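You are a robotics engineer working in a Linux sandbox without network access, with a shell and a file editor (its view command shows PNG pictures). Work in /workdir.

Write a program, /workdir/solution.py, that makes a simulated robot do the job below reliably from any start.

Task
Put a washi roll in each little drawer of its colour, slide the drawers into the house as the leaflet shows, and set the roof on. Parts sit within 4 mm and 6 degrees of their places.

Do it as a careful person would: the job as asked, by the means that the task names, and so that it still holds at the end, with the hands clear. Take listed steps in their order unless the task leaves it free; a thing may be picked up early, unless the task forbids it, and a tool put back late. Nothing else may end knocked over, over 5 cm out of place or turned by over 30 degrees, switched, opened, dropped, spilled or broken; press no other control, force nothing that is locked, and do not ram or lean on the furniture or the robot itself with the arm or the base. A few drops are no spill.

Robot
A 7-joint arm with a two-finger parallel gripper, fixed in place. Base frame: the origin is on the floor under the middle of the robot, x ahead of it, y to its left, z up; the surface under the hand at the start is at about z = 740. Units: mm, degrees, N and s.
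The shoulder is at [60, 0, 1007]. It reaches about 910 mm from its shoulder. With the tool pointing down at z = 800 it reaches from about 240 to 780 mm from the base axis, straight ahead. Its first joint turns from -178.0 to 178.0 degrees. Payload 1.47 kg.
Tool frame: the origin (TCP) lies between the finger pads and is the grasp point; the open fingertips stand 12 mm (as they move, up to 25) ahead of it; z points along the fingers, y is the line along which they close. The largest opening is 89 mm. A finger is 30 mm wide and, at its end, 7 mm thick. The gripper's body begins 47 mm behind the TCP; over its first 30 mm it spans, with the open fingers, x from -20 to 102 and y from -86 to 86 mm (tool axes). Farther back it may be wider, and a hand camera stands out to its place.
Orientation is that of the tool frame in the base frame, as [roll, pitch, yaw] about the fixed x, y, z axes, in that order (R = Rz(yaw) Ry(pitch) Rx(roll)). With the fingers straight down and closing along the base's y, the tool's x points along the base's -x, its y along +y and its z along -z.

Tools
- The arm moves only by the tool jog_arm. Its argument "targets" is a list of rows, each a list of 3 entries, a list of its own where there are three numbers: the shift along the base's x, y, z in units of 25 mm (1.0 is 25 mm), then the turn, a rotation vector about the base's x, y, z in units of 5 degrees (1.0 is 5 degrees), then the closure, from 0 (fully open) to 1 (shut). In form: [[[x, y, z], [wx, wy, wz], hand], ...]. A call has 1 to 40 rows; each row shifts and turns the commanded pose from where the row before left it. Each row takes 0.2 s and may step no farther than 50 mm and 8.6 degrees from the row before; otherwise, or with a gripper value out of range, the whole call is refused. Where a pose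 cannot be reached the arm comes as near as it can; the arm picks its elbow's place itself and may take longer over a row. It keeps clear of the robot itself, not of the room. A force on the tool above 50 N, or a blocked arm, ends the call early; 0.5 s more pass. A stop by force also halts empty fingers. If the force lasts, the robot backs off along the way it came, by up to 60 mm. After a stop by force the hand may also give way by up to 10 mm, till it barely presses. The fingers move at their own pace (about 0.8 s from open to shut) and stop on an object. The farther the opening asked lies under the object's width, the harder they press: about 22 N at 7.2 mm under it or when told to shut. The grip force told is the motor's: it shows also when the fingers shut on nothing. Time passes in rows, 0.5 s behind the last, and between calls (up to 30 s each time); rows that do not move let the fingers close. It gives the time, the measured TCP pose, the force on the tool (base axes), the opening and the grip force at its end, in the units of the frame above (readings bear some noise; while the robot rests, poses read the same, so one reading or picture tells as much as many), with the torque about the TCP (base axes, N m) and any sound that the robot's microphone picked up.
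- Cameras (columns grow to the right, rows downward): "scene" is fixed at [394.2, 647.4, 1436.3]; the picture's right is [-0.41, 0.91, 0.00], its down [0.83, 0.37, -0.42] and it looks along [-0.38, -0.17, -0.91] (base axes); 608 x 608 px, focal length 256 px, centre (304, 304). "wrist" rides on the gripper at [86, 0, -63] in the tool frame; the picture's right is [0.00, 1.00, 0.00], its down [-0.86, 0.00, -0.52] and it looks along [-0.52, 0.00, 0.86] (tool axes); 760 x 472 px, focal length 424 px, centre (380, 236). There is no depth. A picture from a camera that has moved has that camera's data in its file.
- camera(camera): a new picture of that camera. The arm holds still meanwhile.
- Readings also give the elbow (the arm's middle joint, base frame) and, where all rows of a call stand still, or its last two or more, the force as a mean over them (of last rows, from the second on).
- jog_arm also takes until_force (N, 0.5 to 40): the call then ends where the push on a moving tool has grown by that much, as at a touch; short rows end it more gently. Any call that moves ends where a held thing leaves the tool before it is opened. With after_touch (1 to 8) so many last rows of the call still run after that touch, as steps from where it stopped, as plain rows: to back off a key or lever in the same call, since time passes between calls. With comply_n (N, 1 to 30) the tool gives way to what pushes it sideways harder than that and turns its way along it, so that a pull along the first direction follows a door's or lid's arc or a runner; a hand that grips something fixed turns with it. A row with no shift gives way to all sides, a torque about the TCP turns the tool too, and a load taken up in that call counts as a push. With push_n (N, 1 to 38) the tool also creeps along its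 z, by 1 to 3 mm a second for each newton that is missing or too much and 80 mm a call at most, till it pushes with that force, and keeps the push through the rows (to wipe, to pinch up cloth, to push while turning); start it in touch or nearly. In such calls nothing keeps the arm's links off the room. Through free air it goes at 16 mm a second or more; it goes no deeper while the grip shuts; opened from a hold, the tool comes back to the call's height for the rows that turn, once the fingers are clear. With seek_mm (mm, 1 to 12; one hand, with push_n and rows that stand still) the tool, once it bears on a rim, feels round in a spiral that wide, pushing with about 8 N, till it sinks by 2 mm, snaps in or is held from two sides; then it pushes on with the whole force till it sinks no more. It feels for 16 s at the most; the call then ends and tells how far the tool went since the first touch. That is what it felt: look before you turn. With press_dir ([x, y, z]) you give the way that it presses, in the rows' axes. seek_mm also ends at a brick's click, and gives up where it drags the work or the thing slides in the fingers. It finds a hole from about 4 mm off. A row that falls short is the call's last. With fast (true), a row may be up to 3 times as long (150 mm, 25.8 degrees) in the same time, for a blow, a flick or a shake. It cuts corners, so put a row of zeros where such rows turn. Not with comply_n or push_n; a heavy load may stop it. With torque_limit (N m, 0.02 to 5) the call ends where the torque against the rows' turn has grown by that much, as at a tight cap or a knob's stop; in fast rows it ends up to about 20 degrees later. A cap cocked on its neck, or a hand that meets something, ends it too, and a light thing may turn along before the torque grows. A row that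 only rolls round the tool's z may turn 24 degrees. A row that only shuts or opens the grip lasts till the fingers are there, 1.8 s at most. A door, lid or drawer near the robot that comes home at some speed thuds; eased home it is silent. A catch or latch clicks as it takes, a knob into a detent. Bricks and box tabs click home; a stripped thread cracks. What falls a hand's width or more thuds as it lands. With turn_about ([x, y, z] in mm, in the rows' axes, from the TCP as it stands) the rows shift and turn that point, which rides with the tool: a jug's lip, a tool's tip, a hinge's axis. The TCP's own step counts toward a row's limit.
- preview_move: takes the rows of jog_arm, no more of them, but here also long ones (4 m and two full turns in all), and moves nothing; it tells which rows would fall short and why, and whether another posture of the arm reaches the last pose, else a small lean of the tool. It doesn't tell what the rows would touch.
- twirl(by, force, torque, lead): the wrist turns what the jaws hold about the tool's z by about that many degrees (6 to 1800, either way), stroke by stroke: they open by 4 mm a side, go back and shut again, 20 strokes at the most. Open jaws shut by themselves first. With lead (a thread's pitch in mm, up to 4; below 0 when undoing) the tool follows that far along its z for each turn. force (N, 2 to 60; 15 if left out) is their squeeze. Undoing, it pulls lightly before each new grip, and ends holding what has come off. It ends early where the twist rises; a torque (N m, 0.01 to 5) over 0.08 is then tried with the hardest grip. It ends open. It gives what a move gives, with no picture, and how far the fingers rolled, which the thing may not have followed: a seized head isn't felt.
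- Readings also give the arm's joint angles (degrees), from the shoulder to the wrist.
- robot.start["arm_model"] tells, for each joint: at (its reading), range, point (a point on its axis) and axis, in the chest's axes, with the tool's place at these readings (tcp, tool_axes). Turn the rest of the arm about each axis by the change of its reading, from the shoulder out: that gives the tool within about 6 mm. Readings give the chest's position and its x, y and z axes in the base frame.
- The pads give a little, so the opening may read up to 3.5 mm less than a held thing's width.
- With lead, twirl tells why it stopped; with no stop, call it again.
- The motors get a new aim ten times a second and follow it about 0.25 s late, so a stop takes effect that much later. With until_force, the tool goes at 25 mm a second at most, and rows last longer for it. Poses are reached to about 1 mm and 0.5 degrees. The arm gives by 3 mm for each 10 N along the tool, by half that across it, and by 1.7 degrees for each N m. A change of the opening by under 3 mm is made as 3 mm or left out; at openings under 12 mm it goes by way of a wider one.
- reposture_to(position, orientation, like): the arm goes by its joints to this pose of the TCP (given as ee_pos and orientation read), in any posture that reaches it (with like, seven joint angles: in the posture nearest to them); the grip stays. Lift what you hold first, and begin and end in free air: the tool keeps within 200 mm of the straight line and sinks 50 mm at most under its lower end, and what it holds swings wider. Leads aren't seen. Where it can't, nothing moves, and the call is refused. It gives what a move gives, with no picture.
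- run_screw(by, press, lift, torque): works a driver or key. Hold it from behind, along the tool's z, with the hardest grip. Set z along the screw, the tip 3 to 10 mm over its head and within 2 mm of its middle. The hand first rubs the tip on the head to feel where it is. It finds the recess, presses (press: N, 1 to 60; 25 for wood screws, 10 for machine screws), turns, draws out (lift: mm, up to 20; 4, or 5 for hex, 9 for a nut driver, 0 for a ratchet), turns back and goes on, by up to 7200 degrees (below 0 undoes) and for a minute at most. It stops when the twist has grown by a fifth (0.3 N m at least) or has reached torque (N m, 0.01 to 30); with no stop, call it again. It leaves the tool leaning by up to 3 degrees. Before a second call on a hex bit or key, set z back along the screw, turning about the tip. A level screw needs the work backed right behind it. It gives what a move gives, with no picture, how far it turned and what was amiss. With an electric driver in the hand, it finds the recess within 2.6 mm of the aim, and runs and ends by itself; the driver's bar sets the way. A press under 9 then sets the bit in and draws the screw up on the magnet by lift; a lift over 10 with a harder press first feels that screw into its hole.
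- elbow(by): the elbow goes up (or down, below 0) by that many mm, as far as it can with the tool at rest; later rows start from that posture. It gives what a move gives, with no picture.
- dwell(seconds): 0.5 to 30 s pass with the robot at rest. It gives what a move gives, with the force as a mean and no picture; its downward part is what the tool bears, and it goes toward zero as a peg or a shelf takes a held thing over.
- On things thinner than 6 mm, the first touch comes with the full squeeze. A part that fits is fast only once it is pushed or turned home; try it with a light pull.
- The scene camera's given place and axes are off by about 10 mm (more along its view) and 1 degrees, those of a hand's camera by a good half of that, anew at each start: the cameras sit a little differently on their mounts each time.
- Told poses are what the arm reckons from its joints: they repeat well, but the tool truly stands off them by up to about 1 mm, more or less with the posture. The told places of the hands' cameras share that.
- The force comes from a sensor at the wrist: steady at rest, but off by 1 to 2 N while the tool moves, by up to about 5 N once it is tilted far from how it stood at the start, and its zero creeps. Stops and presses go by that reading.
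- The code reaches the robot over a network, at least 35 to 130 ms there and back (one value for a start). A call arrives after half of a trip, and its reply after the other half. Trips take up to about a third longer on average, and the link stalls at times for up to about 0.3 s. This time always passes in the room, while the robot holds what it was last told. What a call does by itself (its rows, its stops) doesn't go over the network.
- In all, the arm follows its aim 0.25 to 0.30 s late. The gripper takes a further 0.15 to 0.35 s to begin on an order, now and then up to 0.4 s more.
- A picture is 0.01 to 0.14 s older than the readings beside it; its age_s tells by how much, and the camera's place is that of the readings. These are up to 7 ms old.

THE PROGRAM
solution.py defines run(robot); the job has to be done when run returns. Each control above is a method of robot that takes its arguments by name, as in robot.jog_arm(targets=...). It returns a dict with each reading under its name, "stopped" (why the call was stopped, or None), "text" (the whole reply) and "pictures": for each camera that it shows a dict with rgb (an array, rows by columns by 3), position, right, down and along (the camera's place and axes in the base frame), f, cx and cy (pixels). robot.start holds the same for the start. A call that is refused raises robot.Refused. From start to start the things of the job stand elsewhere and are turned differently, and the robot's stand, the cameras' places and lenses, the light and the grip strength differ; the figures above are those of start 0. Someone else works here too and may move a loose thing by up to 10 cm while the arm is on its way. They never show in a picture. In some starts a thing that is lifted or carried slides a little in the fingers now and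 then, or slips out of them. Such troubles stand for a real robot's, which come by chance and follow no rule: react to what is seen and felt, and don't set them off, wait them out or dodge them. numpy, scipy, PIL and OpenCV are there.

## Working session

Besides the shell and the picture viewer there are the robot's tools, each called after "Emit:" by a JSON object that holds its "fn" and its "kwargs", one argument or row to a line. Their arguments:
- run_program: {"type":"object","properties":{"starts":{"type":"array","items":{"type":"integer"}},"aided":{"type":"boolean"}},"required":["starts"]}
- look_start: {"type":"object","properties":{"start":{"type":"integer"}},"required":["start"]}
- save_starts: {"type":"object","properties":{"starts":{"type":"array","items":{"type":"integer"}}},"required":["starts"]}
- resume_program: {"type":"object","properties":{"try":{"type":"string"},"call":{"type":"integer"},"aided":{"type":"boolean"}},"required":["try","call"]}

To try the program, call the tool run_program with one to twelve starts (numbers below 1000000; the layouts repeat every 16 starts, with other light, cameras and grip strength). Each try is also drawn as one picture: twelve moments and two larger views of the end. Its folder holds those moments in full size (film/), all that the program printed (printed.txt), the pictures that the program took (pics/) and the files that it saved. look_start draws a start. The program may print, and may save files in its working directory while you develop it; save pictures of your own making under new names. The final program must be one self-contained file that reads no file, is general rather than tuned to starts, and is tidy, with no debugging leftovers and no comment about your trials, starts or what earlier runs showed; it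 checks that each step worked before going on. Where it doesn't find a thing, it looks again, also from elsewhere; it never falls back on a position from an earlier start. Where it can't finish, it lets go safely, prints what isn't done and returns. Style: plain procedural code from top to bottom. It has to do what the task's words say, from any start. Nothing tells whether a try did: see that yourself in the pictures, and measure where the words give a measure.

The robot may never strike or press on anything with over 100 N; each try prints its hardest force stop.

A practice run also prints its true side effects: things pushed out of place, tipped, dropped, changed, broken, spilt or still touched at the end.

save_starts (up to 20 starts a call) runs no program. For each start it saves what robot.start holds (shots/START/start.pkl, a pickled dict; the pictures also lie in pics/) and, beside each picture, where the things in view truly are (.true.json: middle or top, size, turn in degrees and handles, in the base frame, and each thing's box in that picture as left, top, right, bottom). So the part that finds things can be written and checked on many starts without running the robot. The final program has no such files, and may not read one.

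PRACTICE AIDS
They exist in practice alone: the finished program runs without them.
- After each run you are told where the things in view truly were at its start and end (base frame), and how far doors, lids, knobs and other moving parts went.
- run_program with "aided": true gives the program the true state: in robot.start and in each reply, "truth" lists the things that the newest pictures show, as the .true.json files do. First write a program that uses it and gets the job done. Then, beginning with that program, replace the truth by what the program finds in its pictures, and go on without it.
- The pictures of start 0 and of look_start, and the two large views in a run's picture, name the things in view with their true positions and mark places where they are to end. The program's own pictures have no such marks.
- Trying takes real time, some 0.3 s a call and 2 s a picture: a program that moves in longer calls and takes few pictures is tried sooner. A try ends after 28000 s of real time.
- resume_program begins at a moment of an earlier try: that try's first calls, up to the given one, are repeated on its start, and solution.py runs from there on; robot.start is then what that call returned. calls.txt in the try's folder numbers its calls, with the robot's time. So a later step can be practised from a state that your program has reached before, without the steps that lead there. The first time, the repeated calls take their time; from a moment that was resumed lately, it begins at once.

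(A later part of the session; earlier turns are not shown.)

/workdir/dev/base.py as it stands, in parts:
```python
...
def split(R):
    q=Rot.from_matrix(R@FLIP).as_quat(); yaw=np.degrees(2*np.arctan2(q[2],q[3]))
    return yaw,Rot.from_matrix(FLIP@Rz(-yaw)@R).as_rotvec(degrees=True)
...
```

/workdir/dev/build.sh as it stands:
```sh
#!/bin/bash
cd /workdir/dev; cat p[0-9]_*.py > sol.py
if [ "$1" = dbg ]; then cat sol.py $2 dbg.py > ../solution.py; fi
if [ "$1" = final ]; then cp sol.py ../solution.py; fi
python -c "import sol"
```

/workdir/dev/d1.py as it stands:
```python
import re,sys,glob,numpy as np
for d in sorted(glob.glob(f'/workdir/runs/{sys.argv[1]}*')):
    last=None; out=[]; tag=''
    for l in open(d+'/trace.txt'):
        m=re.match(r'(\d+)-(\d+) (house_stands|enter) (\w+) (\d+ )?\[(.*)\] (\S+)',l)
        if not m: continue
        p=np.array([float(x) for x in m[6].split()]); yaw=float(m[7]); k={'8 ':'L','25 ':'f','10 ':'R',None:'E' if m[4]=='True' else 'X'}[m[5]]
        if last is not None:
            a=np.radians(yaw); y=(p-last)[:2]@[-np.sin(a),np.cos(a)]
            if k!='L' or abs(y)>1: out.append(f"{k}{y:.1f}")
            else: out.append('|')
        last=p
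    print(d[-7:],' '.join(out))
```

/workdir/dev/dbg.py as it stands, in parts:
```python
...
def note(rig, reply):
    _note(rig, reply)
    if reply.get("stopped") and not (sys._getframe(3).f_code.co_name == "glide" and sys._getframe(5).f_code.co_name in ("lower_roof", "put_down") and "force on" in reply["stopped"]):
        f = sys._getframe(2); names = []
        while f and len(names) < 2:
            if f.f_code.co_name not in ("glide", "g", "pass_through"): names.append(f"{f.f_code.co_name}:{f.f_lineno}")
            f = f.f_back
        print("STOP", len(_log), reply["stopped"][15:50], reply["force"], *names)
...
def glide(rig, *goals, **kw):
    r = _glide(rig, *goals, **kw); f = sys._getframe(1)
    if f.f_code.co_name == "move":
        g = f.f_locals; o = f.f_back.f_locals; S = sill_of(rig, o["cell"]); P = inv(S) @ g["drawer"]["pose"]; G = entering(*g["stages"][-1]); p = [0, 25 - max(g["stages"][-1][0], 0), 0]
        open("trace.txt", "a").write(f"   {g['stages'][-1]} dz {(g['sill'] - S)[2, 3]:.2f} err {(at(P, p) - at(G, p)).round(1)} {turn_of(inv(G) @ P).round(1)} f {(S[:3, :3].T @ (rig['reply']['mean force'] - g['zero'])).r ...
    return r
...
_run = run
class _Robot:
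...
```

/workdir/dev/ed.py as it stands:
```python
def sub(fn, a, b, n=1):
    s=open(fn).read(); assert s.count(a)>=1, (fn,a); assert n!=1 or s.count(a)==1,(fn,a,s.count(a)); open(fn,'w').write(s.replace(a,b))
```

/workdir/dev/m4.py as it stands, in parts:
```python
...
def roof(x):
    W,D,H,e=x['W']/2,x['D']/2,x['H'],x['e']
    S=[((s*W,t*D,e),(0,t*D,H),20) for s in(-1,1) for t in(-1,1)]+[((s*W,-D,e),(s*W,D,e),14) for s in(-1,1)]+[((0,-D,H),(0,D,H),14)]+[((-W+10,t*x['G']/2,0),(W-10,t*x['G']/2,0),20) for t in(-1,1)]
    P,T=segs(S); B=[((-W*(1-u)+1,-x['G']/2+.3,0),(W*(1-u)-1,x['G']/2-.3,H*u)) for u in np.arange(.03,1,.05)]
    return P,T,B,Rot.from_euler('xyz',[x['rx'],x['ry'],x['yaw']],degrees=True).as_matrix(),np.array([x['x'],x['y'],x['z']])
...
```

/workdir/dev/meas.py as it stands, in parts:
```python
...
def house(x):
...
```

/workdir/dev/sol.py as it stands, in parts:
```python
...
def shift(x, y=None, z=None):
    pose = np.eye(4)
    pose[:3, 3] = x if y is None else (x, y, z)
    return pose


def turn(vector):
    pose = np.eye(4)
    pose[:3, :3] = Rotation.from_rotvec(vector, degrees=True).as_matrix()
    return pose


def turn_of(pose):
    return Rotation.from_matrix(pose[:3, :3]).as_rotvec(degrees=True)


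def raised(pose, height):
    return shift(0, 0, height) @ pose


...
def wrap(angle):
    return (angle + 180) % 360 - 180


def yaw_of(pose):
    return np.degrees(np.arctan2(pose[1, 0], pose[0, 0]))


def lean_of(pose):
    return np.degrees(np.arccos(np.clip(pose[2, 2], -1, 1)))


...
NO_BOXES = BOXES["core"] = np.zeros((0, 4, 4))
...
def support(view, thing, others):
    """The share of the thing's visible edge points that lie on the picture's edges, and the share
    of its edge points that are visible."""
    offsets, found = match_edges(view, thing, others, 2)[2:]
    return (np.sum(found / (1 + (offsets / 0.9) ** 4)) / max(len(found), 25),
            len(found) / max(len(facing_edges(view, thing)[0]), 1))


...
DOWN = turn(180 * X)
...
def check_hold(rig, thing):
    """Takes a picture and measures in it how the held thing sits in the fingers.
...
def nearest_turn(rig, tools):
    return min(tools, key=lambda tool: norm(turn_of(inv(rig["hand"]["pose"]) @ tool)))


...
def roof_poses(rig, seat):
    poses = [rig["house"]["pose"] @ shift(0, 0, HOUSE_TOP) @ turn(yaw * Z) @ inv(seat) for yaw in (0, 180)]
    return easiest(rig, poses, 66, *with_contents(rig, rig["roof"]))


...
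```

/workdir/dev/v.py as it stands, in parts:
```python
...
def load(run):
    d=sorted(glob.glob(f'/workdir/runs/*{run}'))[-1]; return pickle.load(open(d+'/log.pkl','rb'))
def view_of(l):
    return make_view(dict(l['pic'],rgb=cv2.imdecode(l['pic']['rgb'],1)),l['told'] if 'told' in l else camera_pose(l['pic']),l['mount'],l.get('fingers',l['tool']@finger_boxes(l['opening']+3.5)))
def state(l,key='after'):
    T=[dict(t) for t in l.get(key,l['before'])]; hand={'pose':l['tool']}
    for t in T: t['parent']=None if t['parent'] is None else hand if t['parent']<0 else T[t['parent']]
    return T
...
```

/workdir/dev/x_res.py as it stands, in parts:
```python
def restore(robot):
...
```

Emit:
{"fn": "run_program", "kwargs": {
  "starts": [74,75,76,77,78,79,83,85]
}}

```text
start 74: the program crashed; ended at 109 s after 77 calls; force stops 0; side effects: none; picture: runs/027_start74/film.png
truly, at the start (base frame, mm): drawer house middle [179.0, 518.0, 789.0], turned -152.0 degrees; teal matchbox tray middle [-176.0, 373.0, 757.0], turned -94.0 degrees; teal washi roll middle [469.0, 344.0, 753.0], turned -154.0 degrees; yellow matchbox tray middle [32.0, 464.0, 757.0], turned -9.0 degrees; pink matchbox tray middle [-65.0, 566.0, 757.0], turned 63.0 degrees; pink washi roll middle [477.0, 427.0, 753.0], turned 142.0 degrees; yellow matchbox tray middle [-237.0, 470.0, 756.0], turned -177.0 degrees; pink matchbox tray middle [-143.0, 590.0, 757.0], turned -4.0 degrees; teal matchbox tray middle [30.0, 622.0, 757.0], turned -174.0 degrees; teal washi roll middle [388.0, 643.0, 751.0], turned -104.0 degrees; pink matchbox tray middle [-80.0, 471.0, 757.0], turned -55.0 degrees; pink washi roll middle [369.0, 478.0, 751.0], turned -114.0 degrees; teal matchbox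 tray middle [6.0, 373.0, 757.0], turned 131.0 degrees; yellow matchbox tray middle [-150.0, 495.0, 757.0], turned -4.0 degrees; yellow washi roll middle [389.0, 566.0, 753.0], turned 118.0 degrees; card roof middle [473.0, 577.0, 772.0], turned 83.0 degrees
truly, at the end (base frame, mm): drawer house middle [179.0, 518.0, 789.0], turned -152.0 degrees; teal matchbox tray middle [-176.0, 373.0, 757.0], turned -94.0 degrees; yellow matchbox tray middle [32.0, 464.0, 757.0], turned -9.0 degrees; pink matchbox tray middle [-65.0, 566.0, 757.0], turned 63.0 degrees; yellow matchbox tray middle [-237.0, 470.0, 756.0], turned -177.0 degrees; pink matchbox tray middle [-143.0, 590.0, 757.0], turned -4.0 degrees; teal matchbox tray middle [30.0, 622.0, 757.0], turned -174.0 degrees; pink matchbox tray middle [-80.0, 471.0, 757.0], turned -55.0 degrees; pink washi roll middle [369.0, 478.0, 751.0], turned -114.0 degrees; teal matchbox tray middle [6.0, 373.0, 757.0], turned 131.0 degrees; yellow matchbox tray middle [-150.0, 495.0, 757.0], turned -4.0 degrees; yellow washi roll middle [275.0, 470.0, 747.0], turned 131.0 degrees; drawer house parts board middle [521.0, 487.0, 743.0], turned -6.0 degrees; drawer house parts board middle [-90.0, 492.0, 743.0], turned -4.0 degrees; drawer house leaflet middle [261.0, 817.0, 873.0], turned -10.0 degrees
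[24] pictures 24 real 71
Traceback (most recent call last):
  File "solution.py", line 1505, in work
    take_next_step(rig)
    ~~~~~~~~~~~~~~^^^^^
  File "solution.py", line 1482, in take_next_step
    fill_next(rig)
    ~~~~~~~~~^^^^^
  File "solution.py", line 1212, in fill_next
    fill(rig, drawer, roll)
    ~~~~^^^^^^^^^^^^^^^^^^^
  File "solution.py", line 1551, in g
    n = len(_log); r = f(*a, **k); t = text(r, *a)
                       ~^^^^^^^^^
  File "solution.py", line 1182, in fill
    require(travel(rig, *[raised(tool, 40) for tool in drop_poses(rig, drawer, roll["seat"])], down=40) is not None,
            ~~~~~~^^^^^^^^^^^^^^^^^^^^^^^^^^^^^^^^^^^^^^^^^^^^^^^^^^^^^^^^^^^^^^^^^^^^^^^^^^^^^^^^^^^^^
  File "solution.py", line 857, in travel
    number = head_for(rig, goals, down, 25)
  File "solution.py", line 831, in head_for
    require(pass_through(rig, poses), "the arm was stopped on its way")
            ~~~~~~~~~~~~^^^^^^^^^^^^
  File "solution.py", line 1560, in pass_through
    j = rig["reply"]["joint angles"]; r = _pass(rig, poses, **kw)
                                          ~~~~~^^^^^^^^^^^^^^^^^^
  File "solution.py", line 724, in pass_through
    note(rig, reply)
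    ~~~~^^^^^^^^^^^^
  File "solution.py", line 1537, in note
    _note(rig, reply)
    ~~~~~^^^^^^^^^^^^
  File "solution.py", line 701, in note
    require(False, f"the {name_of(load)} slipped out of the fingers")
    ~~~~~~~^^^^^^^^^^^^^^^^^^^^^^^^^^^^^^^^^^^^^^^^^^^^^^^^^^^^^^^^^^
  File "solution.py", line 1547, in require
    _require(condition, trouble)
    ~~~~~~~~^^^^^^^^^^^^^^^^^^^^
  File "solution.py", line 672, in require
    raise RuntimeError(trouble)
RuntimeError: the yellow roll slipped out of the fingers

During handling of the above exception, another exception occurred:

Traceback (most recent call last):
  File "solution.py", line 1596, in run
    try: _run(_Robot(robot))
         ~~~~^^^^^^^^^^^^^^^
  File "solution.py", line 1496, in run
    work(rig)
    ~~~~^^^^^
  File "solution.py", line 1508, in work
    except (RuntimeError, robot.Refused) as trouble:
                          ^^^^^
NameError: name 'robot' is not defined. Did you mean: '_Robot'?

start 75: the program crashed; ended at 42 s after 33 calls; force stops 0; side effects: none; picture: runs/027_start75/film.png
truly, at the start (base frame, mm): drawer house middle [430.0, -101.0, 789.0], turned -13.0 degrees; teal matchbox tray middle [514.0, 310.0, 757.0], turned -93.0 degrees; teal washi roll middle [246.0, -439.0, 752.0], turned 155.0 degrees; yellow matchbox tray middle [431.0, 40.0, 755.0], turned 54.0 degrees; yellow washi roll middle [414.0, -353.0, 753.0], turned 42.0 degrees; pink matchbox tray middle [492.0, 170.0, 757.0], turned -90.0 degrees; pink washi roll middle [301.0, -494.0, 753.0], turned 4.0 degrees; yellow matchbox tray middle [271.0, 278.0, 757.0], turned -127.0 degrees; yellow washi roll middle [347.0, -538.0, 753.0], turned -173.0 degrees; pink matchbox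 tray middle [492.0, 250.0, 757.0], turned -90.0 degrees; pink washi roll middle [492.0, -370.0, 753.0], turned -96.0 degrees; teal matchbox tray middle [538.0, 41.0, 756.0], turned -48.0 degrees; teal washi roll middle [526.0, -264.0, 751.0], turned -4.0 degrees; pink matchbox tray middle [398.0, 152.0, 757.0], turned 90.0 degrees; pink washi roll middle [363.0, -450.0, 753.0], turned -116.0 degrees; teal matchbox tray middle [262.0, 145.0, 757.0], turned 77.0 degrees
truly, at the end (base frame, mm): drawer house middle [430.0, -101.0, 789.0], turned -13.0 degrees; teal matchbox tray middle [514.0, 310.0, 757.0], turned -93.0 degrees; teal washi roll middle [246.0, -439.0, 752.0], turned 155.0 degrees; yellow matchbox tray middle [431.0, 40.0, 755.0], turned 54.0 degrees; yellow washi roll middle [414.0, -353.0, 753.0], turned 42.0 degrees; pink matchbox tray middle [492.0, 170.0, 757.0], turned -90.0 degrees; pink washi roll middle [301.0, -494.0, 753.0], turned 4.0 degrees; yellow matchbox tray middle [271.0, 278.0, 757.0], turned -127.0 degrees; yellow washi roll middle [347.0, -538.0, 753.0], turned -173.0 degrees; pink matchbox tray middle [492.0, 250.0, 757.0], turned -90.0 degrees; pink washi roll middle [492.0, -370.0, 753.0], turned -96.0 degrees; teal matchbox tray middle [538.0, 41.0, 756.0], turned -48.0 degrees; teal washi roll middle [526.0, -264.0, 751.0], turned -4.0 degrees; pink matchbox tray middle [398.0, 152.0, 757.0], turned 90.0 degrees; pink washi roll middle [363.0, -450.0, 753.0], turned -116.0 degrees; teal matchbox tray middle [262.0, 145.0, 757.0], turned 77.0 degrees
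[11] pictures 11 real 26
Traceback (most recent call last):
  File "solution.py", line 1505, in work
    take_next_step(rig)
    ~~~~~~~~~~~~~~^^^^^
  File "solution.py", line 1474, in take_next_step
    learn_the_table(rig)
    ~~~~~~~~~~~~~~~^^^^^
  File "solution.py", line 975, in learn_the_table
    require(rig["pattern"], "the leaflet can't be read")
    ~~~~~~~^^^^^^^^^^^^^^^^^^^^^^^^^^^^^^^^^^^^^^^^^^^^^
  File "solution.py", line 1547, in require
    _require(condition, trouble)
    ~~~~~~~~^^^^^^^^^^^^^^^^^^^^
  File "solution.py", line 672, in require
    raise RuntimeError(trouble)
RuntimeError: the leaflet can't be read

During handling of the above exception, another exception occurred:

Traceback (most recent call last):
  File "solution.py", line 1596, in run
    try: _run(_Robot(robot))
         ~~~~^^^^^^^^^^^^^^^
  File "solution.py", line 1496, in run
    work(rig)
    ~~~~^^^^^
  File "solution.py", line 1508, in work
    except (RuntimeError, robot.Refused) as trouble:
                          ^^^^^
NameError: name 'robot' is not defined. Did you mean: '_Robot'?

start 76: the program crashed; ended at 113 s after 74 calls; force stops 0; side effects: none; picture: runs/027_start76/film.png
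truly, at the start (base frame, mm): drawer house middle [198.0, 451.0, 789.0], turned 48.0 degrees; teal matchbox tray middle [-262.0, 290.0, 756.0], turned 10.0 degrees; teal washi roll middle [555.0, 497.0, 753.0], turned 92.0 degrees; yellow matchbox tray middle [-112.0, 306.0, 757.0], turned 45.0 degrees; yellow washi roll middle [328.0, 609.0, 752.0], turned 150.0 degrees; pink matchbox tray middle [-125.0, 543.0, 757.0], turned 1.0 degrees; pink washi roll middle [323.0, 464.0, 753.0], turned 78.0 degrees; yellow matchbox tray middle [-291.0, 384.0, 756.0], turned -11.0 degrees; yellow washi roll middle [314.0, 533.0, 753.0], turned -88.0 degrees; pink matchbox tray middle [-205.0, 542.0, 757.0], turned 1.0 degrees; pink washi roll middle [513.0, 303.0, 752.0], turned 84.0 degrees; teal matchbox tray middle [-20.0, 548.0, 757.0], turned 68.0 degrees; teal washi roll middle [529.0, 396.0, 753.0], turned 105.0 degrees; pink matchbox tray middle [-124.0, 448.0, 757.0], turned 1.0 degrees; pink washi roll middle [454.0, 334.0, 753.0], turned -95.0 degrees; teal matchbox tray middle [2.0, 352.0, 756.0], turned -3.0 degrees
truly, at the end (base frame, mm): drawer house middle [198.0, 451.0, 789.0], turned 48.0 degrees; teal matchbox tray middle [-262.0, 290.0, 756.0], turned 10.0 degrees; teal washi roll middle [555.0, 497.0, 753.0], turned 92.0 degrees; yellow matchbox tray middle [-112.0, 306.0, 757.0], turned 45.0 degrees; yellow washi roll middle [328.0, 609.0, 752.0], turned 150.0 degrees; pink matchbox tray middle [-125.0, 543.0, 757.0], turned 1.0 degrees; pink washi roll middle [-123.0, 454.0, 755.0], turned 154.0 degrees; yellow matchbox tray middle [-291.0, 384.0, 756.0], turned -11.0 degrees; yellow washi roll middle [369.0, 483.0, 753.0], turned -89.0 degrees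; pink matchbox tray middle [-205.0, 542.0, 757.0], turned 1.0 degrees; teal matchbox tray middle [-20.0, 548.0, 757.0], turned 68.0 degrees; pink matchbox tray middle [-124.0, 448.0, 757.0], turned 1.0 degrees; teal matchbox tray middle [2.0, 352.0, 756.0], turned -3.0 degrees; teal washi roll middle [568.0, 327.0, 753.0], turned 86.0 degrees; yellow matchbox tray middle [-204.0, 447.0, 757.0], turned 1.0 degrees; yellow washi roll middle [581.0, 444.0, 753.0], turned -107.0 degrees
[24] pictures 24 real 75
Traceback (most recent call last):
  File "solution.py", line 1505, in work
    take_next_step(rig)
    ~~~~~~~~~~~~~~^^^^^
  File "solution.py", line 1482, in take_next_step
    fill_next(rig)
    ~~~~~~~~~^^^^^
  File "solution.py", line 1212, in fill_next
    fill(rig, drawer, roll)
    ~~~~^^^^^^^^^^^^^^^^^^^
  File "solution.py", line 1551, in g
    n = len(_log); r = f(*a, **k); t = text(r, *a)
                       ~^^^^^^^^^
  File "solution.py", line 1178, in fill
    pick(rig, roll, ROLL_GRASPS, lambda seat: drop_poses(rig, drawer, seat))
    ~~~~^^^^^^^^^^^^^^^^^^^^^^^^^^^^^^^^^^^^^^^^^^^^^^^^^^^^^^^^^^^^^^^^^^^^
  File "solution.py", line 1093, in pick
    require(thing["seen"] and not has_moved(thing, planned, 8), f"the {name_of(thing)} isn't where it was")
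    ~~~~~~~^^^^^^^^^^^^^^^^^^^^^^^^^^^^^^^^^^^^^^^^^^^^^^^^^^^^^^^^^^^^^^^^^^^^^^^^^^^^^^^^^^^^^^^^^^^^^^^^
  File "solution.py", line 1547, in require
    _require(condition, trouble)
    ~~~~~~~~^^^^^^^^^^^^^^^^^^^^
  File "solution.py", line 672, in require
    raise RuntimeError(trouble)
RuntimeError: the yellow roll isn't where it was

During handling of the above exception, another exception occurred:

Traceback (most recent call last):
  File "solution.py", line 1596, in run
    try: _run(_Robot(robot))
         ~~~~^^^^^^^^^^^^^^^
  File "solution.py", line 1496, in run
    work(rig)
    ~~~~^^^^^
  File "solution.py", line 1508, in work
    except (RuntimeError, robot.Refused) as trouble:
                          ^^^^^
NameError: name 'robot' is not defined. Did you mean: '_Robot'?

start 77: the program crashed; ended at 1148 s after 663 calls; force stops 0; side effects: chest roof is still touched; picture: runs/027_start77/film.png
truly, at the start (base frame, mm): drawer house middle [186.0, 488.0, 789.0], turned 59.0 degrees; teal matchbox tray middle [-211.0, 408.0, 756.0], turned -21.0 degrees; teal washi roll middle [405.0, 503.0, 753.0], turned 105.0 degrees; yellow matchbox tray middle [-32.0, 315.0, 757.0], turned 48.0 degrees; yellow washi roll middle [566.0, 289.0, 751.0], turned -150.0 degrees; pink matchbox tray middle [-50.0, 551.0, 757.0], turned 3.0 degrees; pink washi roll middle [403.0, 291.0, 751.0], turned 153.0 degrees; yellow matchbox tray middle [-130.0, 356.0, 757.0], turned -172.0 degrees; yellow washi roll middle [342.0, 406.0, 753.0], turned -60.0 degrees; pink washi roll middle [585.0, 375.0, 753.0], turned -61.0 degrees; teal matchbox tray middle [28.0, 521.0, 757.0], turned -55.0 degrees; teal washi roll middle [346.0, 341.0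, 753.0], turned 161.0 degrees; pink matchbox tray middle [-45.0, 457.0, 757.0], turned 3.0 degrees; pink washi roll middle [609.0, 448.0, 753.0], turned -106.0 degrees; teal matchbox tray middle [30.0, 406.0, 757.0], turned -97.0 degrees; teal washi roll middle [410.0, 388.0, 753.0], turned 72.0 degrees
truly, at the end (base frame, mm): drawer house middle [171.0, 495.0, 789.0], turned 61.0 degrees; yellow matchbox tray middle [199.0, 531.0, 815.0], turned 61.0 degrees; card roof middle [176.0, 495.0, 871.0], turned 61.0 degrees; drawer house parts board middle [-65.0, 456.0, 743.0], turned 3.0 degrees; drawer house leaflet middle [229.0, 794.0, 873.0], turned 8.0 degrees; drawer house parts board middle [465.0, 449.0, 743.0], turned -1.0 degrees
[174] pictures 174 real 859
Traceback (most recent call last):
  File "solution.py", line 1505, in work
    take_next_step(rig)
    ~~~~~~~~~~~~~~^^^^^
  File "solution.py", line 1488, in take_next_step
    set_roof(rig)
    ~~~~~~~~^^^^^
  File "solution.py", line 1551, in g
    n = len(_log); r = f(*a, **k); t = text(r, *a)
                       ~^^^^^^^^^
  File "solution.py", line 1446, in set_roof
    require(lower_roof(rig, nearest_turn(rig, roof_poses(rig, roof["seat"])) @ roof["seat"]),
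    ~~~~~~~^^^^^^^^^^^^^^^^^^^^^^^^^^^^^^^^^^^^^^^^^^^^^^^^^^^^^^^^^^^^^^^^^^^^^^^^^^^^^^^^^^
  File "solution.py", line 1547, in require
    _require(condition, trouble)
    ~~~~~~~~^^^^^^^^^^^^^^^^^^^^
  File "solution.py", line 672, in require
    raise RuntimeError(trouble)
RuntimeError: the roof doesn't come to sit on the house

During handling of the above exception, another exception occurred:

Traceback (most recent call last):
  File "solution.py", line 1596, in run
    try: _run(_Robot(robot))
         ~~~~^^^^^^^^^^^^^^^
  File "solution.py", line 1496, in run
    work(rig)
    ~~~~^^^^^
  File "solution.py", line 1508, in work
    except (RuntimeError, robot.Refused) as trouble:
                          ^^^^^
NameError: name 'robot' is not defined. Did you mean: '_Robot'?

start 78: the program crashed; ended at 206 s after 147 calls; force stops 0; side effects: chest tape yellow2 is still touched; picture: runs/027_start78/film.png
truly, at the start (base frame, mm): drawer house middle [200.0, 473.0, 789.0], turned 168.0 degrees; teal washi roll middle [578.0, 319.0, 753.0], turned 30.0 degrees; yellow matchbox tray middle [-39.0, 510.0, 757.0], turned -173.0 degrees; yellow washi roll middle [478.0, 288.0, 751.0], turned 178.0 degrees; pink matchbox tray middle [-120.0, 543.0, 757.0], turned 0.0 degrees; pink washi roll middle [505.0, 573.0, 753.0], turned -45.0 degrees; yellow washi roll middle [354.0, 423.0, 753.0], turned -33.0 degrees; pink washi roll middle [362.0, 345.0, 753.0], turned 78.0 degrees; teal matchbox tray middle [-17.0, 600.0, 757.0], turned -70.0 degrees; teal washi roll middle [583.0, 430.0, 753.0], turned -116.0 degrees; pink washi roll middle [559.0, 497.0, 753.0], turned 154.0 degrees; teal washi roll middle [420.0, 389.0, 753.0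], turned -162.0 degrees; yellow washi roll middle [337.0, 291.0, 752.0], turned 170.0 degrees; card roof middle [389.0, 564.0, 772.0], turned -142.0 degrees; drawer house parts board middle [456.0, 446.0, 743.0], turned -1.0 degrees
truly, at the end (base frame, mm): drawer house middle [200.0, 473.0, 789.0], turned 168.0 degrees; teal matchbox tray middle [-240.0, 325.0, 757.0], turned -27.0 degrees; pink matchbox tray middle [-120.0, 543.0, 757.0], turned 0.0 degrees; yellow matchbox tray middle [-150.0, 315.0, 757.0], turned -160.0 degrees; pink washi roll middle [-99.0, 431.0, 755.0], turned 142.0 degrees; teal matchbox tray middle [-17.0, 600.0, 757.0], turned -70.0 degrees; pink matchbox tray middle [-99.0, 437.0, 757.0], turned -177.0 degrees; teal matchbox tray middle [-39.0, 314.0, 757.0], turned 13.0 degrees; teal washi roll middle [-40.0, 319.0, 755.0], turned -107.0 degrees; yellow washi roll middle [-109.0, 337.0, 789.0], turned -118.0 degrees; card roof middle [389.0, 564.0, 772.0], turned -142.0 degrees; drawer house parts board middle [-140.0, 448.0, 743.0], turned 0.0 degrees
truly, parts that move: carton front wall turns from 90 (shut) to 0 (open) degrees: 0 at the start, 0 to 0 on the way, 0 at the end
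[36] pictures 36 real 142
Traceback (most recent call last):
  File "solution.py", line 1505, in work
    take_next_step(rig)
    ~~~~~~~~~~~~~~^^^^^
  File "solution.py", line 1482, in take_next_step
    fill_next(rig)
    ~~~~~~~~~^^^^^
  File "solution.py", line 1212, in fill_next
    fill(rig, drawer, roll)
    ~~~~^^^^^^^^^^^^^^^^^^^
  File "solution.py", line 1551, in g
    n = len(_log); r = f(*a, **k); t = text(r, *a)
                       ~^^^^^^^^^
  File "solution.py", line 1182, in fill
    require(travel(rig, *[raised(tool, 40) for tool in drop_poses(rig, drawer, roll["seat"])], down=40) is not None,
            ~~~~~~^^^^^^^^^^^^^^^^^^^^^^^^^^^^^^^^^^^^^^^^^^^^^^^^^^^^^^^^^^^^^^^^^^^^^^^^^^^^^^^^^^^^^
  File "solution.py", line 860, in travel
    number = head_for(rig, goals, down, 150)
  File "solution.py", line 831, in head_for
    require(pass_through(rig, poses), "the arm was stopped on its way")
    ~~~~~~~^^^^^^^^^^^^^^^^^^^^^^^^^^^^^^^^^^^^^^^^^^^^^^^^^^^^^^^^^^^^
  File "solution.py", line 1547, in require
    _require(condition, trouble)
    ~~~~~~~~^^^^^^^^^^^^^^^^^^^^
  File "solution.py", line 672, in require
    raise RuntimeError(trouble)
RuntimeError: the arm was stopped on its way

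During handling of the above exception, another exception occurred:

Traceback (most recent call last):
  File "solution.py", line 1596, in run
    try: _run(_Robot(robot))
         ~~~~^^^^^^^^^^^^^^^
  File "solution.py", line 1496, in run
    work(rig)
    ~~~~^^^^^
  File "solution.py", line 1508, in work
    except (RuntimeError, robot.Refused) as trouble:
                          ^^^^^
NameError: name 'robot' is not defined. Did you mean: '_Robot'?

start 79: the program crashed; ended at 1056 s after 608 calls; force stops 0; side effects: none; picture: runs/027_start79/film.png
truly, at the start (base frame, mm): drawer house middle [434.0, 486.0, 789.0], turned 178.0 degrees; teal matchbox tray middle [84.0, 542.0, 756.0], turned 29.0 degrees; teal washi roll middle [731.0, 110.0, 753.0], turned -34.0 degrees; yellow matchbox tray middle [289.0, 520.0, 757.0], turned -140.0 degrees; yellow washi roll middle [630.0, 48.0, 753.0], turned 31.0 degrees; pink matchbox tray middle [298.0, 681.0, 757.0], turned -45.0 degrees; pink washi roll middle [710.0, 177.0, 753.0], turned -48.0 degrees; yellow matchbox tray middle [82.0, 677.0, 757.0], turned -133.0 degrees; yellow washi roll middle [522.0, 182.0, 753.0], turned -119.0 degrees; pink matchbox tray middle [241.0, 737.0, 757.0], turned -45.0 degrees; pink washi roll middle [640.0, 363.0, 753.0], turned -145.0 degrees; teal matchbox tray middle [376.0, 633.0, 757.0], turned 177.0 degrees; teal washi roll middle [534.0, 319.0, 751.0], turned 124.0 degrees; pink matchbox tray middle [231.0, 613.0, 757.0], turned -45.0 degrees; pink washi roll middle [579.0, 279.0, 753.0], turned 123.0 degrees; teal matchbox tray middle [198.0, 490.0, 757.0], turned 116.0 degrees
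truly, at the end (base frame, mm): drawer house middle [434.0, 485.0, 789.0], turned 178.0 degrees; teal matchbox tray middle [664.0, 136.0, 757.0], turned 58.0 degrees; teal washi roll middle [661.0, 136.0, 755.0], turned 68.0 degrees; yellow matchbox tray middle [561.0, 148.0, 757.0], turned 62.0 degrees; yellow washi roll middle [631.0, 46.0, 755.0], turned -45.0 degrees; pink matchbox tray middle [298.0, 681.0, 757.0], turned -45.0 degrees; yellow matchbox tray middle [636.0, 43.0, 757.0], turned 50.0 degrees; yellow washi roll middle [556.0, 151.0, 755.0], turned 141.0 degrees; pink matchbox tray middle [241.0, 737.0, 757.0], turned -45.0 degrees; teal matchbox tray middle [485.0, 256.0, 757.0], turned 165.0 degrees; teal washi roll middle [484.0, 253.0, 755.0], turned -34.0 degrees; teal matchbox tray middle [591.0, 238.0, 757.0], turned 70.0 degrees; teal washi roll middle [587.0, 241.0, 755.0], turned -94.0 degrees; yellow matchbox tray middle [259.0, 569.0, 757.0], turned -109.0 degrees; card roof middle [133.0, 675.0, 772.0], turned 84.0 degrees; drawer house parts board middle [652.0, 220.0, 743.0], turned -53.0 degrees
[177] pictures 177 real 704
Traceback (most recent call last):
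  File "solution.py", line 1505, in work
    take_next_step(rig)
    ~~~~~~~~~~~~~~^^^^^
  File "solution.py", line 1484, in take_next_step
    stow_next(rig)
    ~~~~~~~~~^^^^^
  File "solution.py", line 1394, in stow_next
    make_room(rig, [drawer for drawer, _ in pairs], blockers)
    ~~~~~~~~~^^^^^^^^^^^^^^^^^^^^^^^^^^^^^^^^^^^^^^^^^^^^^^^^
  File "solution.py", line 1160, in make_room
    require(False, f"there is no way to get at the {name_of(wanted[0])}")
    ~~~~~~~^^^^^^^^^^^^^^^^^^^^^^^^^^^^^^^^^^^^^^^^^^^^^^^^^^^^^^^^^^^^^^
  File "solution.py", line 1547, in require
    _require(condition, trouble)
    ~~~~~~~~^^^^^^^^^^^^^^^^^^^^
  File "solution.py", line 672, in require
    raise RuntimeError(trouble)
RuntimeError: there is no way to get at the yellow drawer

During handling of the above exception, another exception occurred:

Traceback (most recent call last):
  File "solution.py", line 1596, in run
    try: _run(_Robot(robot))
         ~~~~^^^^^^^^^^^^^^^
  File "solution.py", line 1496, in run
    work(rig)
    ~~~~^^^^^
  File "solution.py", line 1508, in work
    except (RuntimeError, robot.Refused) as trouble:
                          ^^^^^
NameError: name 'robot' is not defined. Did you mean: '_Robot'?

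start 83: the program crashed; ended at 76 s after 54 calls; force stops 0; side effects: none; picture: runs/027_start83/film.png
truly, at the start (base frame, mm): drawer house middle [110.0, 574.0, 789.0], turned -78.0 degrees; teal matchbox tray middle [-247.0, 415.0, 757.0], turned -45.0 degrees; teal washi roll middle [319.0, 417.0, 753.0], turned 90.0 degrees; yellow matchbox tray middle [-26.0, 602.0, 757.0], turned 72.0 degrees; yellow washi roll middle [311.0, 549.0, 751.0], turned -143.0 degrees; pink matchbox tray middle [-126.0, 636.0, 757.0], turned -94.0 degrees; pink washi roll middle [588.0, 615.0, 753.0], turned 117.0 degrees; yellow matchbox tray middle [-156.0, 452.0, 757.0], turned 164.0 degrees; yellow washi roll middle [377.0, 410.0, 753.0], turned -124.0 degrees; pink matchbox tray middle [-225.0, 639.0, 757.0], turned -35.0 degrees; pink washi roll middle [568.0, 485.0, 753.0], turned 9.0 degrees; teal matchbox tray middle [6.0, 699.0, 756.0], turned 134.0 degrees; teal washi roll middle [337.0, 614.0, 753.0], turned 93.0 degrees; pink matchbox tray middle [-116.0, 564.0, 757.0], turned 1.0 degrees; pink washi roll middle [587.0, 423.0, 753.0], turned -77.0 degrees; teal matchbox tray middle [-35.0, 415.0, 757.0], turned 75.0 degrees
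truly, at the end (base frame, mm): drawer house middle [110.0, 574.0, 789.0], turned -78.0 degrees; teal matchbox tray middle [-247.0, 415.0, 757.0], turned -45.0 degrees; teal washi roll middle [319.0, 417.0, 753.0], turned 90.0 degrees; yellow matchbox tray middle [-26.0, 602.0, 757.0], turned 72.0 degrees; yellow washi roll middle [311.0, 549.0, 751.0], turned -143.0 degrees; pink matchbox tray middle [-126.0, 636.0, 757.0], turned -94.0 degrees; pink washi roll middle [588.0, 615.0, 753.0], turned 117.0 degrees; yellow matchbox tray middle [-156.0, 452.0, 757.0], turned 164.0 degrees; yellow washi roll middle [377.0, 410.0, 753.0], turned -124.0 degrees; pink matchbox tray middle [-225.0, 639.0, 757.0], turned -35.0 degrees; pink washi roll middle [568.0, 485.0, 753.0], turned 9.0 degrees; teal matchbox tray middle [6.0, 699.0, 756.0], turned 134.0 degrees; teal washi roll middle [142.0, 691.0, 747.0], turned 147.0 degrees; pink matchbox tray middle [-116.0, 564.0, 757.0], turned 1.0 degrees; pink washi roll middle [587.0, 423.0, 753.0], turned -77.0 degrees; teal matchbox tray middle [-35.0, 415.0, 757.0], turned 75.0 degrees
[17] pictures 17 real 47
Traceback (most recent call last):
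  File "solution.py", line 1505, in work
    take_next_step(rig)
    ~~~~~~~~~~~~~~^^^^^
  File "solution.py", line 1482, in take_next_step
    fill_next(rig)
    ~~~~~~~~~^^^^^
  File "solution.py", line 1212, in fill_next
    fill(rig, drawer, roll)
    ~~~~^^^^^^^^^^^^^^^^^^^
  File "solution.py", line 1551, in g
    n = len(_log); r = f(*a, **k); t = text(r, *a)
                       ~^^^^^^^^^
  File "solution.py", line 1182, in fill
    require(travel(rig, *[raised(tool, 40) for tool in drop_poses(rig, drawer, roll["seat"])], down=40) is not None,
            ~~~~~~^^^^^^^^^^^^^^^^^^^^^^^^^^^^^^^^^^^^^^^^^^^^^^^^^^^^^^^^^^^^^^^^^^^^^^^^^^^^^^^^^^^^^
  File "solution.py", line 857, in travel
    number = head_for(rig, goals, down, 25)
  File "solution.py", line 831, in head_for
    require(pass_through(rig, poses), "the arm was stopped on its way")
            ~~~~~~~~~~~~^^^^^^^^^^^^
  File "solution.py", line 1560, in pass_through
    j = rig["reply"]["joint angles"]; r = _pass(rig, poses, **kw)
                                          ~~~~~^^^^^^^^^^^^^^^^^^
  File "solution.py", line 724, in pass_through
    note(rig, reply)
    ~~~~^^^^^^^^^^^^
  File "solution.py", line 1537, in note
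    _note(rig, reply)
    ~~~~~^^^^^^^^^^^^
  File "solution.py", line 701, in note
    require(False, f"the {name_of(load)} slipped out of the fingers")
    ~~~~~~~^^^^^^^^^^^^^^^^^^^^^^^^^^^^^^^^^^^^^^^^^^^^^^^^^^^^^^^^^^
  File "solution.py", line 1547, in require
    _require(condition, trouble)
    ~~~~~~~~^^^^^^^^^^^^^^^^^^^^
  File "solution.py", line 672, in require
    raise RuntimeError(trouble)
RuntimeError: the teal roll slipped out of the fingers

During handling of the above exception, another exception occurred:

Traceback (most recent call last):
  File "solution.py", line 1596, in run
    try: _run(_Robot(robot))
         ~~~~^^^^^^^^^^^^^^^
  File "solution.py", line 1496, in run
    work(rig)
    ~~~~^^^^^
  File "solution.py", line 1508, in work
    except (RuntimeError, robot.Refused) as trouble:
                          ^^^^^
NameError: name 'robot' is not defined. Did you mean: '_Robot'?

start 85: the program crashed; ended at 425 s after 244 calls; force stops 0; side effects: chest teal1 is still touched; picture: runs/027_start85/film.png
truly, at the start (base frame, mm): drawer house middle [430.0, -243.0, 789.0], turned 73.0 degrees; teal matchbox tray middle [427.0, -2.0, 757.0], turned -22.0 degrees; teal washi roll middle [258.0, -381.0, 751.0], turned 140.0 degrees; yellow matchbox tray middle [431.0, 244.0, 755.0], turned -171.0 degrees; yellow washi roll middle [422.0, -537.0, 753.0], turned -169.0 degrees; pink matchbox tray middle [492.0, 74.0, 757.0], turned -90.0 degrees; pink washi roll middle [442.0, -631.0, 753.0], turned 162.0 degrees; yellow matchbox tray middle [260.0, 107.0, 757.0], turned -124.0 degrees; yellow washi roll middle [249.0, -445.0, 751.0], turned 127.0 degrees; pink matchbox tray middle [492.0, 154.0, 757.0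], turned -90.0 degrees; pink washi roll middle [245.0, -603.0, 753.0], turned 65.0 degrees; teal matchbox tray middle [534.0, -12.0, 757.0], turned -84.0 degrees; teal washi roll middle [378.0, -357.0, 753.0], turned 167.0 degrees; pink matchbox tray middle [397.0, 74.0, 757.0], turned -90.0 degrees; pink washi roll middle [342.0, -467.0, 753.0], turned 18.0 degrees; teal matchbox tray middle [312.0, -35.0, 757.0], turned -40.0 degrees
truly, at the end (base frame, mm): drawer house middle [492.0, -219.0, 789.0], turned 71.0 degrees; teal matchbox tray middle [427.0, -2.0, 757.0], turned -22.0 degrees; teal washi roll middle [429.0, 3.0, 755.0], turned -163.0 degrees; yellow matchbox tray middle [431.0, 244.0, 755.0], turned -171.0 degrees; pink matchbox tray middle [492.0, 74.0, 757.0], turned -90.0 degrees; pink washi roll middle [498.0, 74.0, 755.0], turned -124.0 degrees; yellow matchbox tray middle [260.0, 107.0, 757.0], turned -124.0 degrees; pink matchbox tray middle [492.0, 154.0, 757.0], turned -90.0 degrees; teal matchbox tray middle [543.0, -310.0, 835.0], turned 71.0 degrees; teal washi roll middle [315.0, -31.0, 755.0], turned -132.0 degrees; pink matchbox tray middle [397.0, 74.0, 757.0], turned -90.0 degrees; pink washi roll middle [403.0, 74.0, 755.0], turned 84.0 degrees; teal matchbox tray middle [312.0, -35.0, 757.0], turned -40.0 degrees; teal washi roll middle [537.0, -309.0, 833.0], turned 4.0 degrees; yellow matchbox tray middle [397.0, 154.0, 757.0], turned -90.0 degrees; yellow washi roll middle [264.0, 104.0, 755.0], turned -150.0 degrees
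[74] pictures 74 real 255
Traceback (most recent call last):
  File "solution.py", line 1505, in work
    take_next_step(rig)
    ~~~~~~~~~~~~~~^^^^^
  File "solution.py", line 1484, in take_next_step
    stow_next(rig)
    ~~~~~~~~~^^^^^
  File "solution.py", line 1391, in stow_next
    slide_in(rig, drawer, cell)
    ~~~~~~~~^^^^^^^^^^^^^^^^^^^
  File "solution.py", line 1551, in g
    n = len(_log); r = f(*a, **k); t = text(r, *a)
                       ~^^^^^^^^^
  File "solution.py", line 1322, in slide_in
    require(any(approach(rig, drawer, cell) and enter(rig, drawer, cell) for _ in range(6)),
            ~~~^^^^^^^^^^^^^^^^^^^^^^^^^^^^^^^^^^^^^^^^^^^^^^^^^^^^^^^^^^^^^^^^^^^^^^^^^^^^
  File "solution.py", line 1322, in <genexpr>
    require(any(approach(rig, drawer, cell) and enter(rig, drawer, cell) for _ in range(6)),
                ~~~~~~~~^^^^^^^^^^^^^^^^^^^
  File "solution.py", line 1277, in approach
    require(can_enter(rig, drawer, cell, drawer["seat"]) and travel(rig, *lookouts) is not None,
    ~~~~~~~^^^^^^^^^^^^^^^^^^^^^^^^^^^^^^^^^^^^^^^^^^^^^^^^^^^^^^^^^^^^^^^^^^^^^^^^^^^^^^^^^^^^^
  File "solution.py", line 1547, in require
    _require(condition, trouble)
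    ~~~~~~~~^^^^^^^^^^^^^^^^^^^^
  File "solution.py", line 672, in require
    raise RuntimeError(trouble)
RuntimeError: the house can't be reached with the drawer

During handling of the above exception, another exception occurred:

Traceback (most recent call last):
  File "solution.py", line 1596, in run
    try: _run(_Robot(robot))
         ~~~~^^^^^^^^^^^^^^^
  File "solution.py", line 1496, in run
    work(rig)
    ~~~~^^^^^
  File "solution.py", line 1508, in work
    except (RuntimeError, robot.Refused) as trouble:
                          ^^^^^
NameError: name 'robot' is not defined. Did you mean: '_Robot'?
```

```bash
cd /workdir/dev; sed -i 's/robot\.Refused/rig["robot"].Refused/' p7_job.py; cat > lint.py <<'EOF'
import dis, builtins, types, sol, re
src=open('sol.py').read(); used=set()
def walk(c):
    for i in dis.get_instructions(c):
        if i.opname in('LOAD_GLOBAL','LOAD_NAME'):
            used.add(i.argval)
            if not hasattr(sol,i.argval) and not hasattr(builtins,i.argval): print('UNDEFINED',i.argval,c.co_name)
    for k in c.co_consts:
        if isinstance(k,types.CodeType): walk(k)
walk(compile(src,'sol','exec'))
for n in vars(sol):
    if n not in used and n[0]!='_' and n!='run': print('unused',n)
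EOF
sed -i 's/python -c "import sol"/python lint.py/' build.sh; python - <<'EOF'
from ed import sub
sub('dbg.py','''    try: _run(_Robot(robot))
''','''    try: _run(_Robot(robot))
    except Exception:
        import traceback; print("CRASH", "".join(traceback.format_exc().split("During handling")[-1].splitlines(True)[-7:]))
''')
EOF
./build.sh; python d1.py 027_start77; grep SHORT ../runs/027*/trace.txt | cut -c1-520; grep straighten ../runs/027*/trace.txt | cut -c9-100 | head -40; python v.py 027_start75 0-10 sc=0.4 nc=4 marks=0
```

```text
start77 E0.4 f0.1 f0.0 | E0.6 f-0.3 f0.5 | E0.4 f0.3 f0.2 | X3.8 | E2.0 f0.0 f-0.0 | E-0.3 f0.1 f0.3 | E3.1 f0.1 f0.6 | E1.1 f-0.3 f-0.0 | E0.0 f-0.0 f0.2 | E0.7 f0.1 f0.1 f0.1 R0.2
../runs/027_start78/trace.txt:36 SHORT head_for [20.5, 18.7, 30.2, 90.2, -9.5, 73.6, 6.4] [560.  46. 980.   0.   0.   0.] -> [372. 124. 834.  -1.  -0.   0.] at [377. 117. 814.  -1.  -0.   0.] [147.3, -1.7, -30.7, 147.3, -2.0, 34.1, 0.4] 'clock: 205.8\nee_pos: [-108.7, 337.5, 814.3]\norientation: [179.7, 0.0, 117.9]\nforce: [-0.2, -0.2, -0.4]\nmoment: [0.03, -0.03, 0.0]\nopening: 30.0\ngrasp_force: 22.2\njoint angles: [147.3, -1.7, -30.7, 147.3, -2.0, 34.1, 0.4]\nelbow: [44.0, 42.0, 1301.0]\nout of reach, approached
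027_start78/trace.txt:36 straighten 0 True [37. -2.  7.] [20. 19. 30.]
027_start79/trace.txt:15 straighten 50 False [-82. -34. 117.] [27. 19. 30.]
```

View /workdir/dev/t.png

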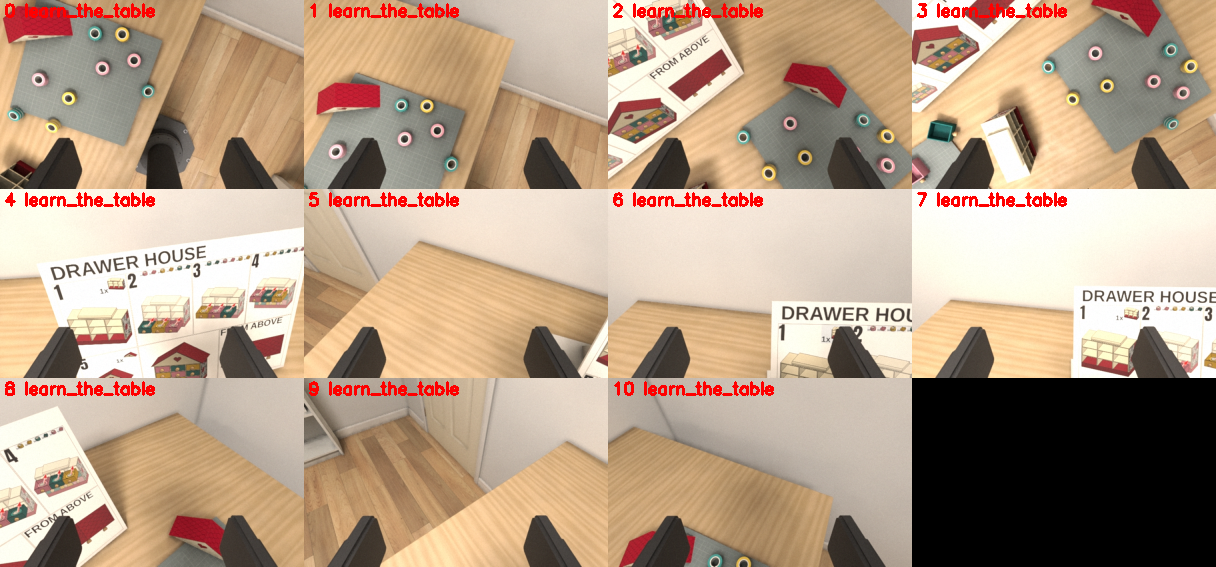

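```bash
cd /workdir/dev; cat > f1.py <<'EOF'
from v import *
L=load(sys.argv[1])
ids=[i for i,l in enumerate(L) if any(w.startswith(('set_roof','lower_roof')) for w in l['where'][:4]) and l['where'][0].startswith('check_hold')]
for i in ids:
    l=L[i]; T=state(l); r=T[2]; h=T[1]; P=inv(h['pose'])@r['pose']; v=view_of(l)
    print(i,l['clock'],'seat',r['seat'][:3,3],turn_of(r['seat']@DOWN@turn(180*Z*(r['seat'][0,0]<0))),'rel',P[:3,3],round(lean_of(P),1),round(wrap(2*yaw_of(P))/2,1),np.round(support(v,r,NO_BOXES),2)*10,'house',h['pose'][:3,3],round(yaw_of(h['pose']),1), l['force'])
EOF
python f1.py 027_start77 | sed -n '1,9p;20,22p'; python v.py 027_start77 151-156 sc=0.6
```

```text
153 1044.6 seat [-11.3   0.1  41.5] [ -0.2 -29.2   0. ] rel [ 254.5 -253.6   43. ] 0.6 45.8 [9.2 6.5] house [172.8 495.6 740.5] 61.5 [0.3, 0.1, -0.2]
154 1051.2 seat [-11.2   0.   41.6] [ -0.2 -29.2   0. ] rel [   0.  -115.1  119.9] 0.4 -0.0 [9.3 6.5] house [172.5 495.4 740.5] 61.5 [0.2, 0.2, 0.0]
155 1054.3 seat [-11.3   0.   41.7] [ -0.2 -29.2   0. ] rel [ -0.2  -0.  114.6] 0.2 -0.0 [9.5 6.5] house [172.5 495.4 740.5] 61.5 [0.3, -0.1, 0.0]
156 1059.7 seat [-11.3  -0.   41.7] [ -0.1 -29.2   0.1] rel [ -0.2  -0.2 102.6] 0.2 -0.0 [9.5 6.5] house [172.5 495.4 740.5] 61.5 [-0.1, 0.0, -0.1]
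157 1064.6 seat [-11.3   0.1  41.6] [ -0.2 -29.3  -0. ] rel [  1.3  -1.4 103. ] 0.5 -0.1 [9.4 6.5] house [172.5 495.4 740.5] 61.5 [0.1, 0.1, 0.0]
158 1069.5 seat [-11.4  -0.   41.6] [ -0.1 -29.5   0.1] rel [  1.9   0.6 104. ] 0.1 -0.0 [9.3 6.5] house [172.5 495.4 740.5] 61.5 [0.2, -0.1, -0.2]
159 1074.6 seat [-11.4   0.   41.5] [ -0.1 -29.4   0.1] rel [  0.4   1.7 100.6] 0.3 -0.1 [9.3 6.5] house [172.5 495.4 740.5] 61.5 [0.0, 0.1, -0.3]
160 1079.5 seat [-11.5   0.   41.5] [ -0.2 -29.4   0. ] rel [ -2.3   1.3 102.9] 0.2 -0.0 [9.4 6.5] house [172.5 495.4 740.5] 61.5 [-0.2, 0.3, -0.2]
161 1084.4 seat [-11.5   0.   41.6] [ -0.1 -29.4   0. ] rel [ -2.1  -0.5 102.9] 0.2 -0.0 [9.4 6.5] house [172.5 495.4 740.5] 61.5 [-0.1, 0.4, -0.3]
172 1137.9 seat [-12.7   0.   40.9] [ -0.1 -31.    0. ] rel [ -1.   -4.  103.7] 0.3 -0.0 [9.5 6.4] house [172.5 495.4 740.5] 61.5 [0.0, 0.2, 0.3]
173 1142.8 seat [-12.9  -0.   40.8] [ -0.1 -31.2   0. ] rel [  2.5  -3.7 103.3] 0.5 -0.0 [9.6 6.3] house [172.5 495.4 740.5] 61.5 [0.3, 0.1, -0.1]
```

View /workdir/dev/t.png

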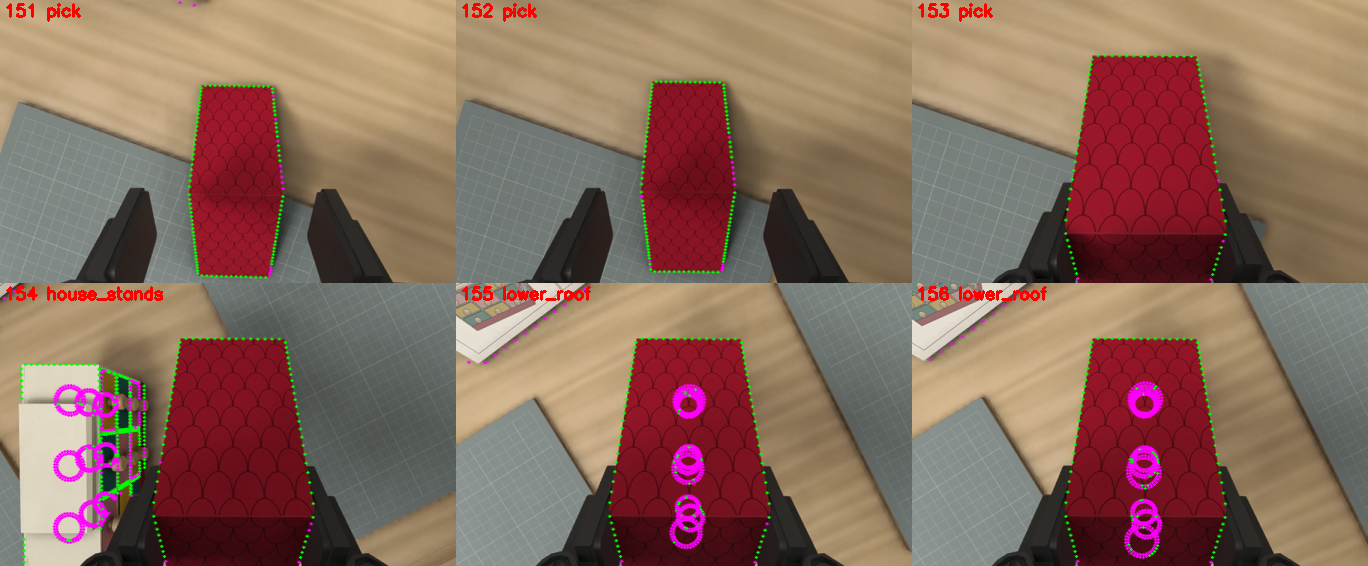

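```bash
cd /workdir/dev; python f1.py 027_start77 | sed -n '4,22p' | sed 's/.*rel//; s/\].*/]/' | tr '\n' ' '; cat > b_roof.py <<'EOF'
def run(robot):
    rig = restore(robot); roof, house = rig["roof"], rig["house"]
    check_hold(rig, roof)
    goal = nearest_turn(rig, roof_poses(rig, roof["seat"]))
    def rel(): r = rig["reply"]; return f'{(inv(house["pose"]) @ roof["pose"])[:3, 3].round(1)} f{(house["pose"][:3, :3].T @ r["force"]).round(1)} m{(house["pose"][:3, :3].T @ r["moment"]).round(2)}'
    for dx, dy in ((0, -2), (0, 0), (0, 1), (0, 2), (0, 3), (-1, 2), (1, 2), (0, 0)):
        g = shift(house["pose"][:3, :3] @ [dx, dy, 0]) @ goal
        glide(rig, raised(g, 12), step=5); out = []
        for F in (3, 8):
            glide(rig, raised(g, -7), step=2, until_force=F); out.append(rel())
        print(dx, dy, *out)
        glide(rig, raised(rig["hand"]["pose"], 9), step=4)
EOF
python mk.py 027_start77 155 b_roof.py; sed -i 's/in ("lower_roof", "put_down")/in ("lower_roof", "put_down", "run")/' dbg.py; ./build.sh dbg x_res.py
```

```text
 [ -0.2  -0.2 102.6]  [  1.3  -1.4 103. ]  [  1.9   0.6 104. ]  [  0.4   1.7 100.6]  [ -2.3   1.3 102.9]  [ -2.1  -0.5 102.9]  [ -1.   -1.6 103.4]  [  3.8  -0.2 103.8]  [  3.2   2.2 103.7]  [  1.7   3.3 103.9]  [  0.3   4.3 103.6]  [ -2.3   3.5 103. ]  [ -3.7   1.4 103.4]  [ -3.9  -0.  103.1]  [ -3.5  -1.8 103.6]  [ -1.9  -2.9 103.4]  [ -1.   -4.  103.7]  [  2.5  -3.7 103.3] 027_start77 call 588
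```

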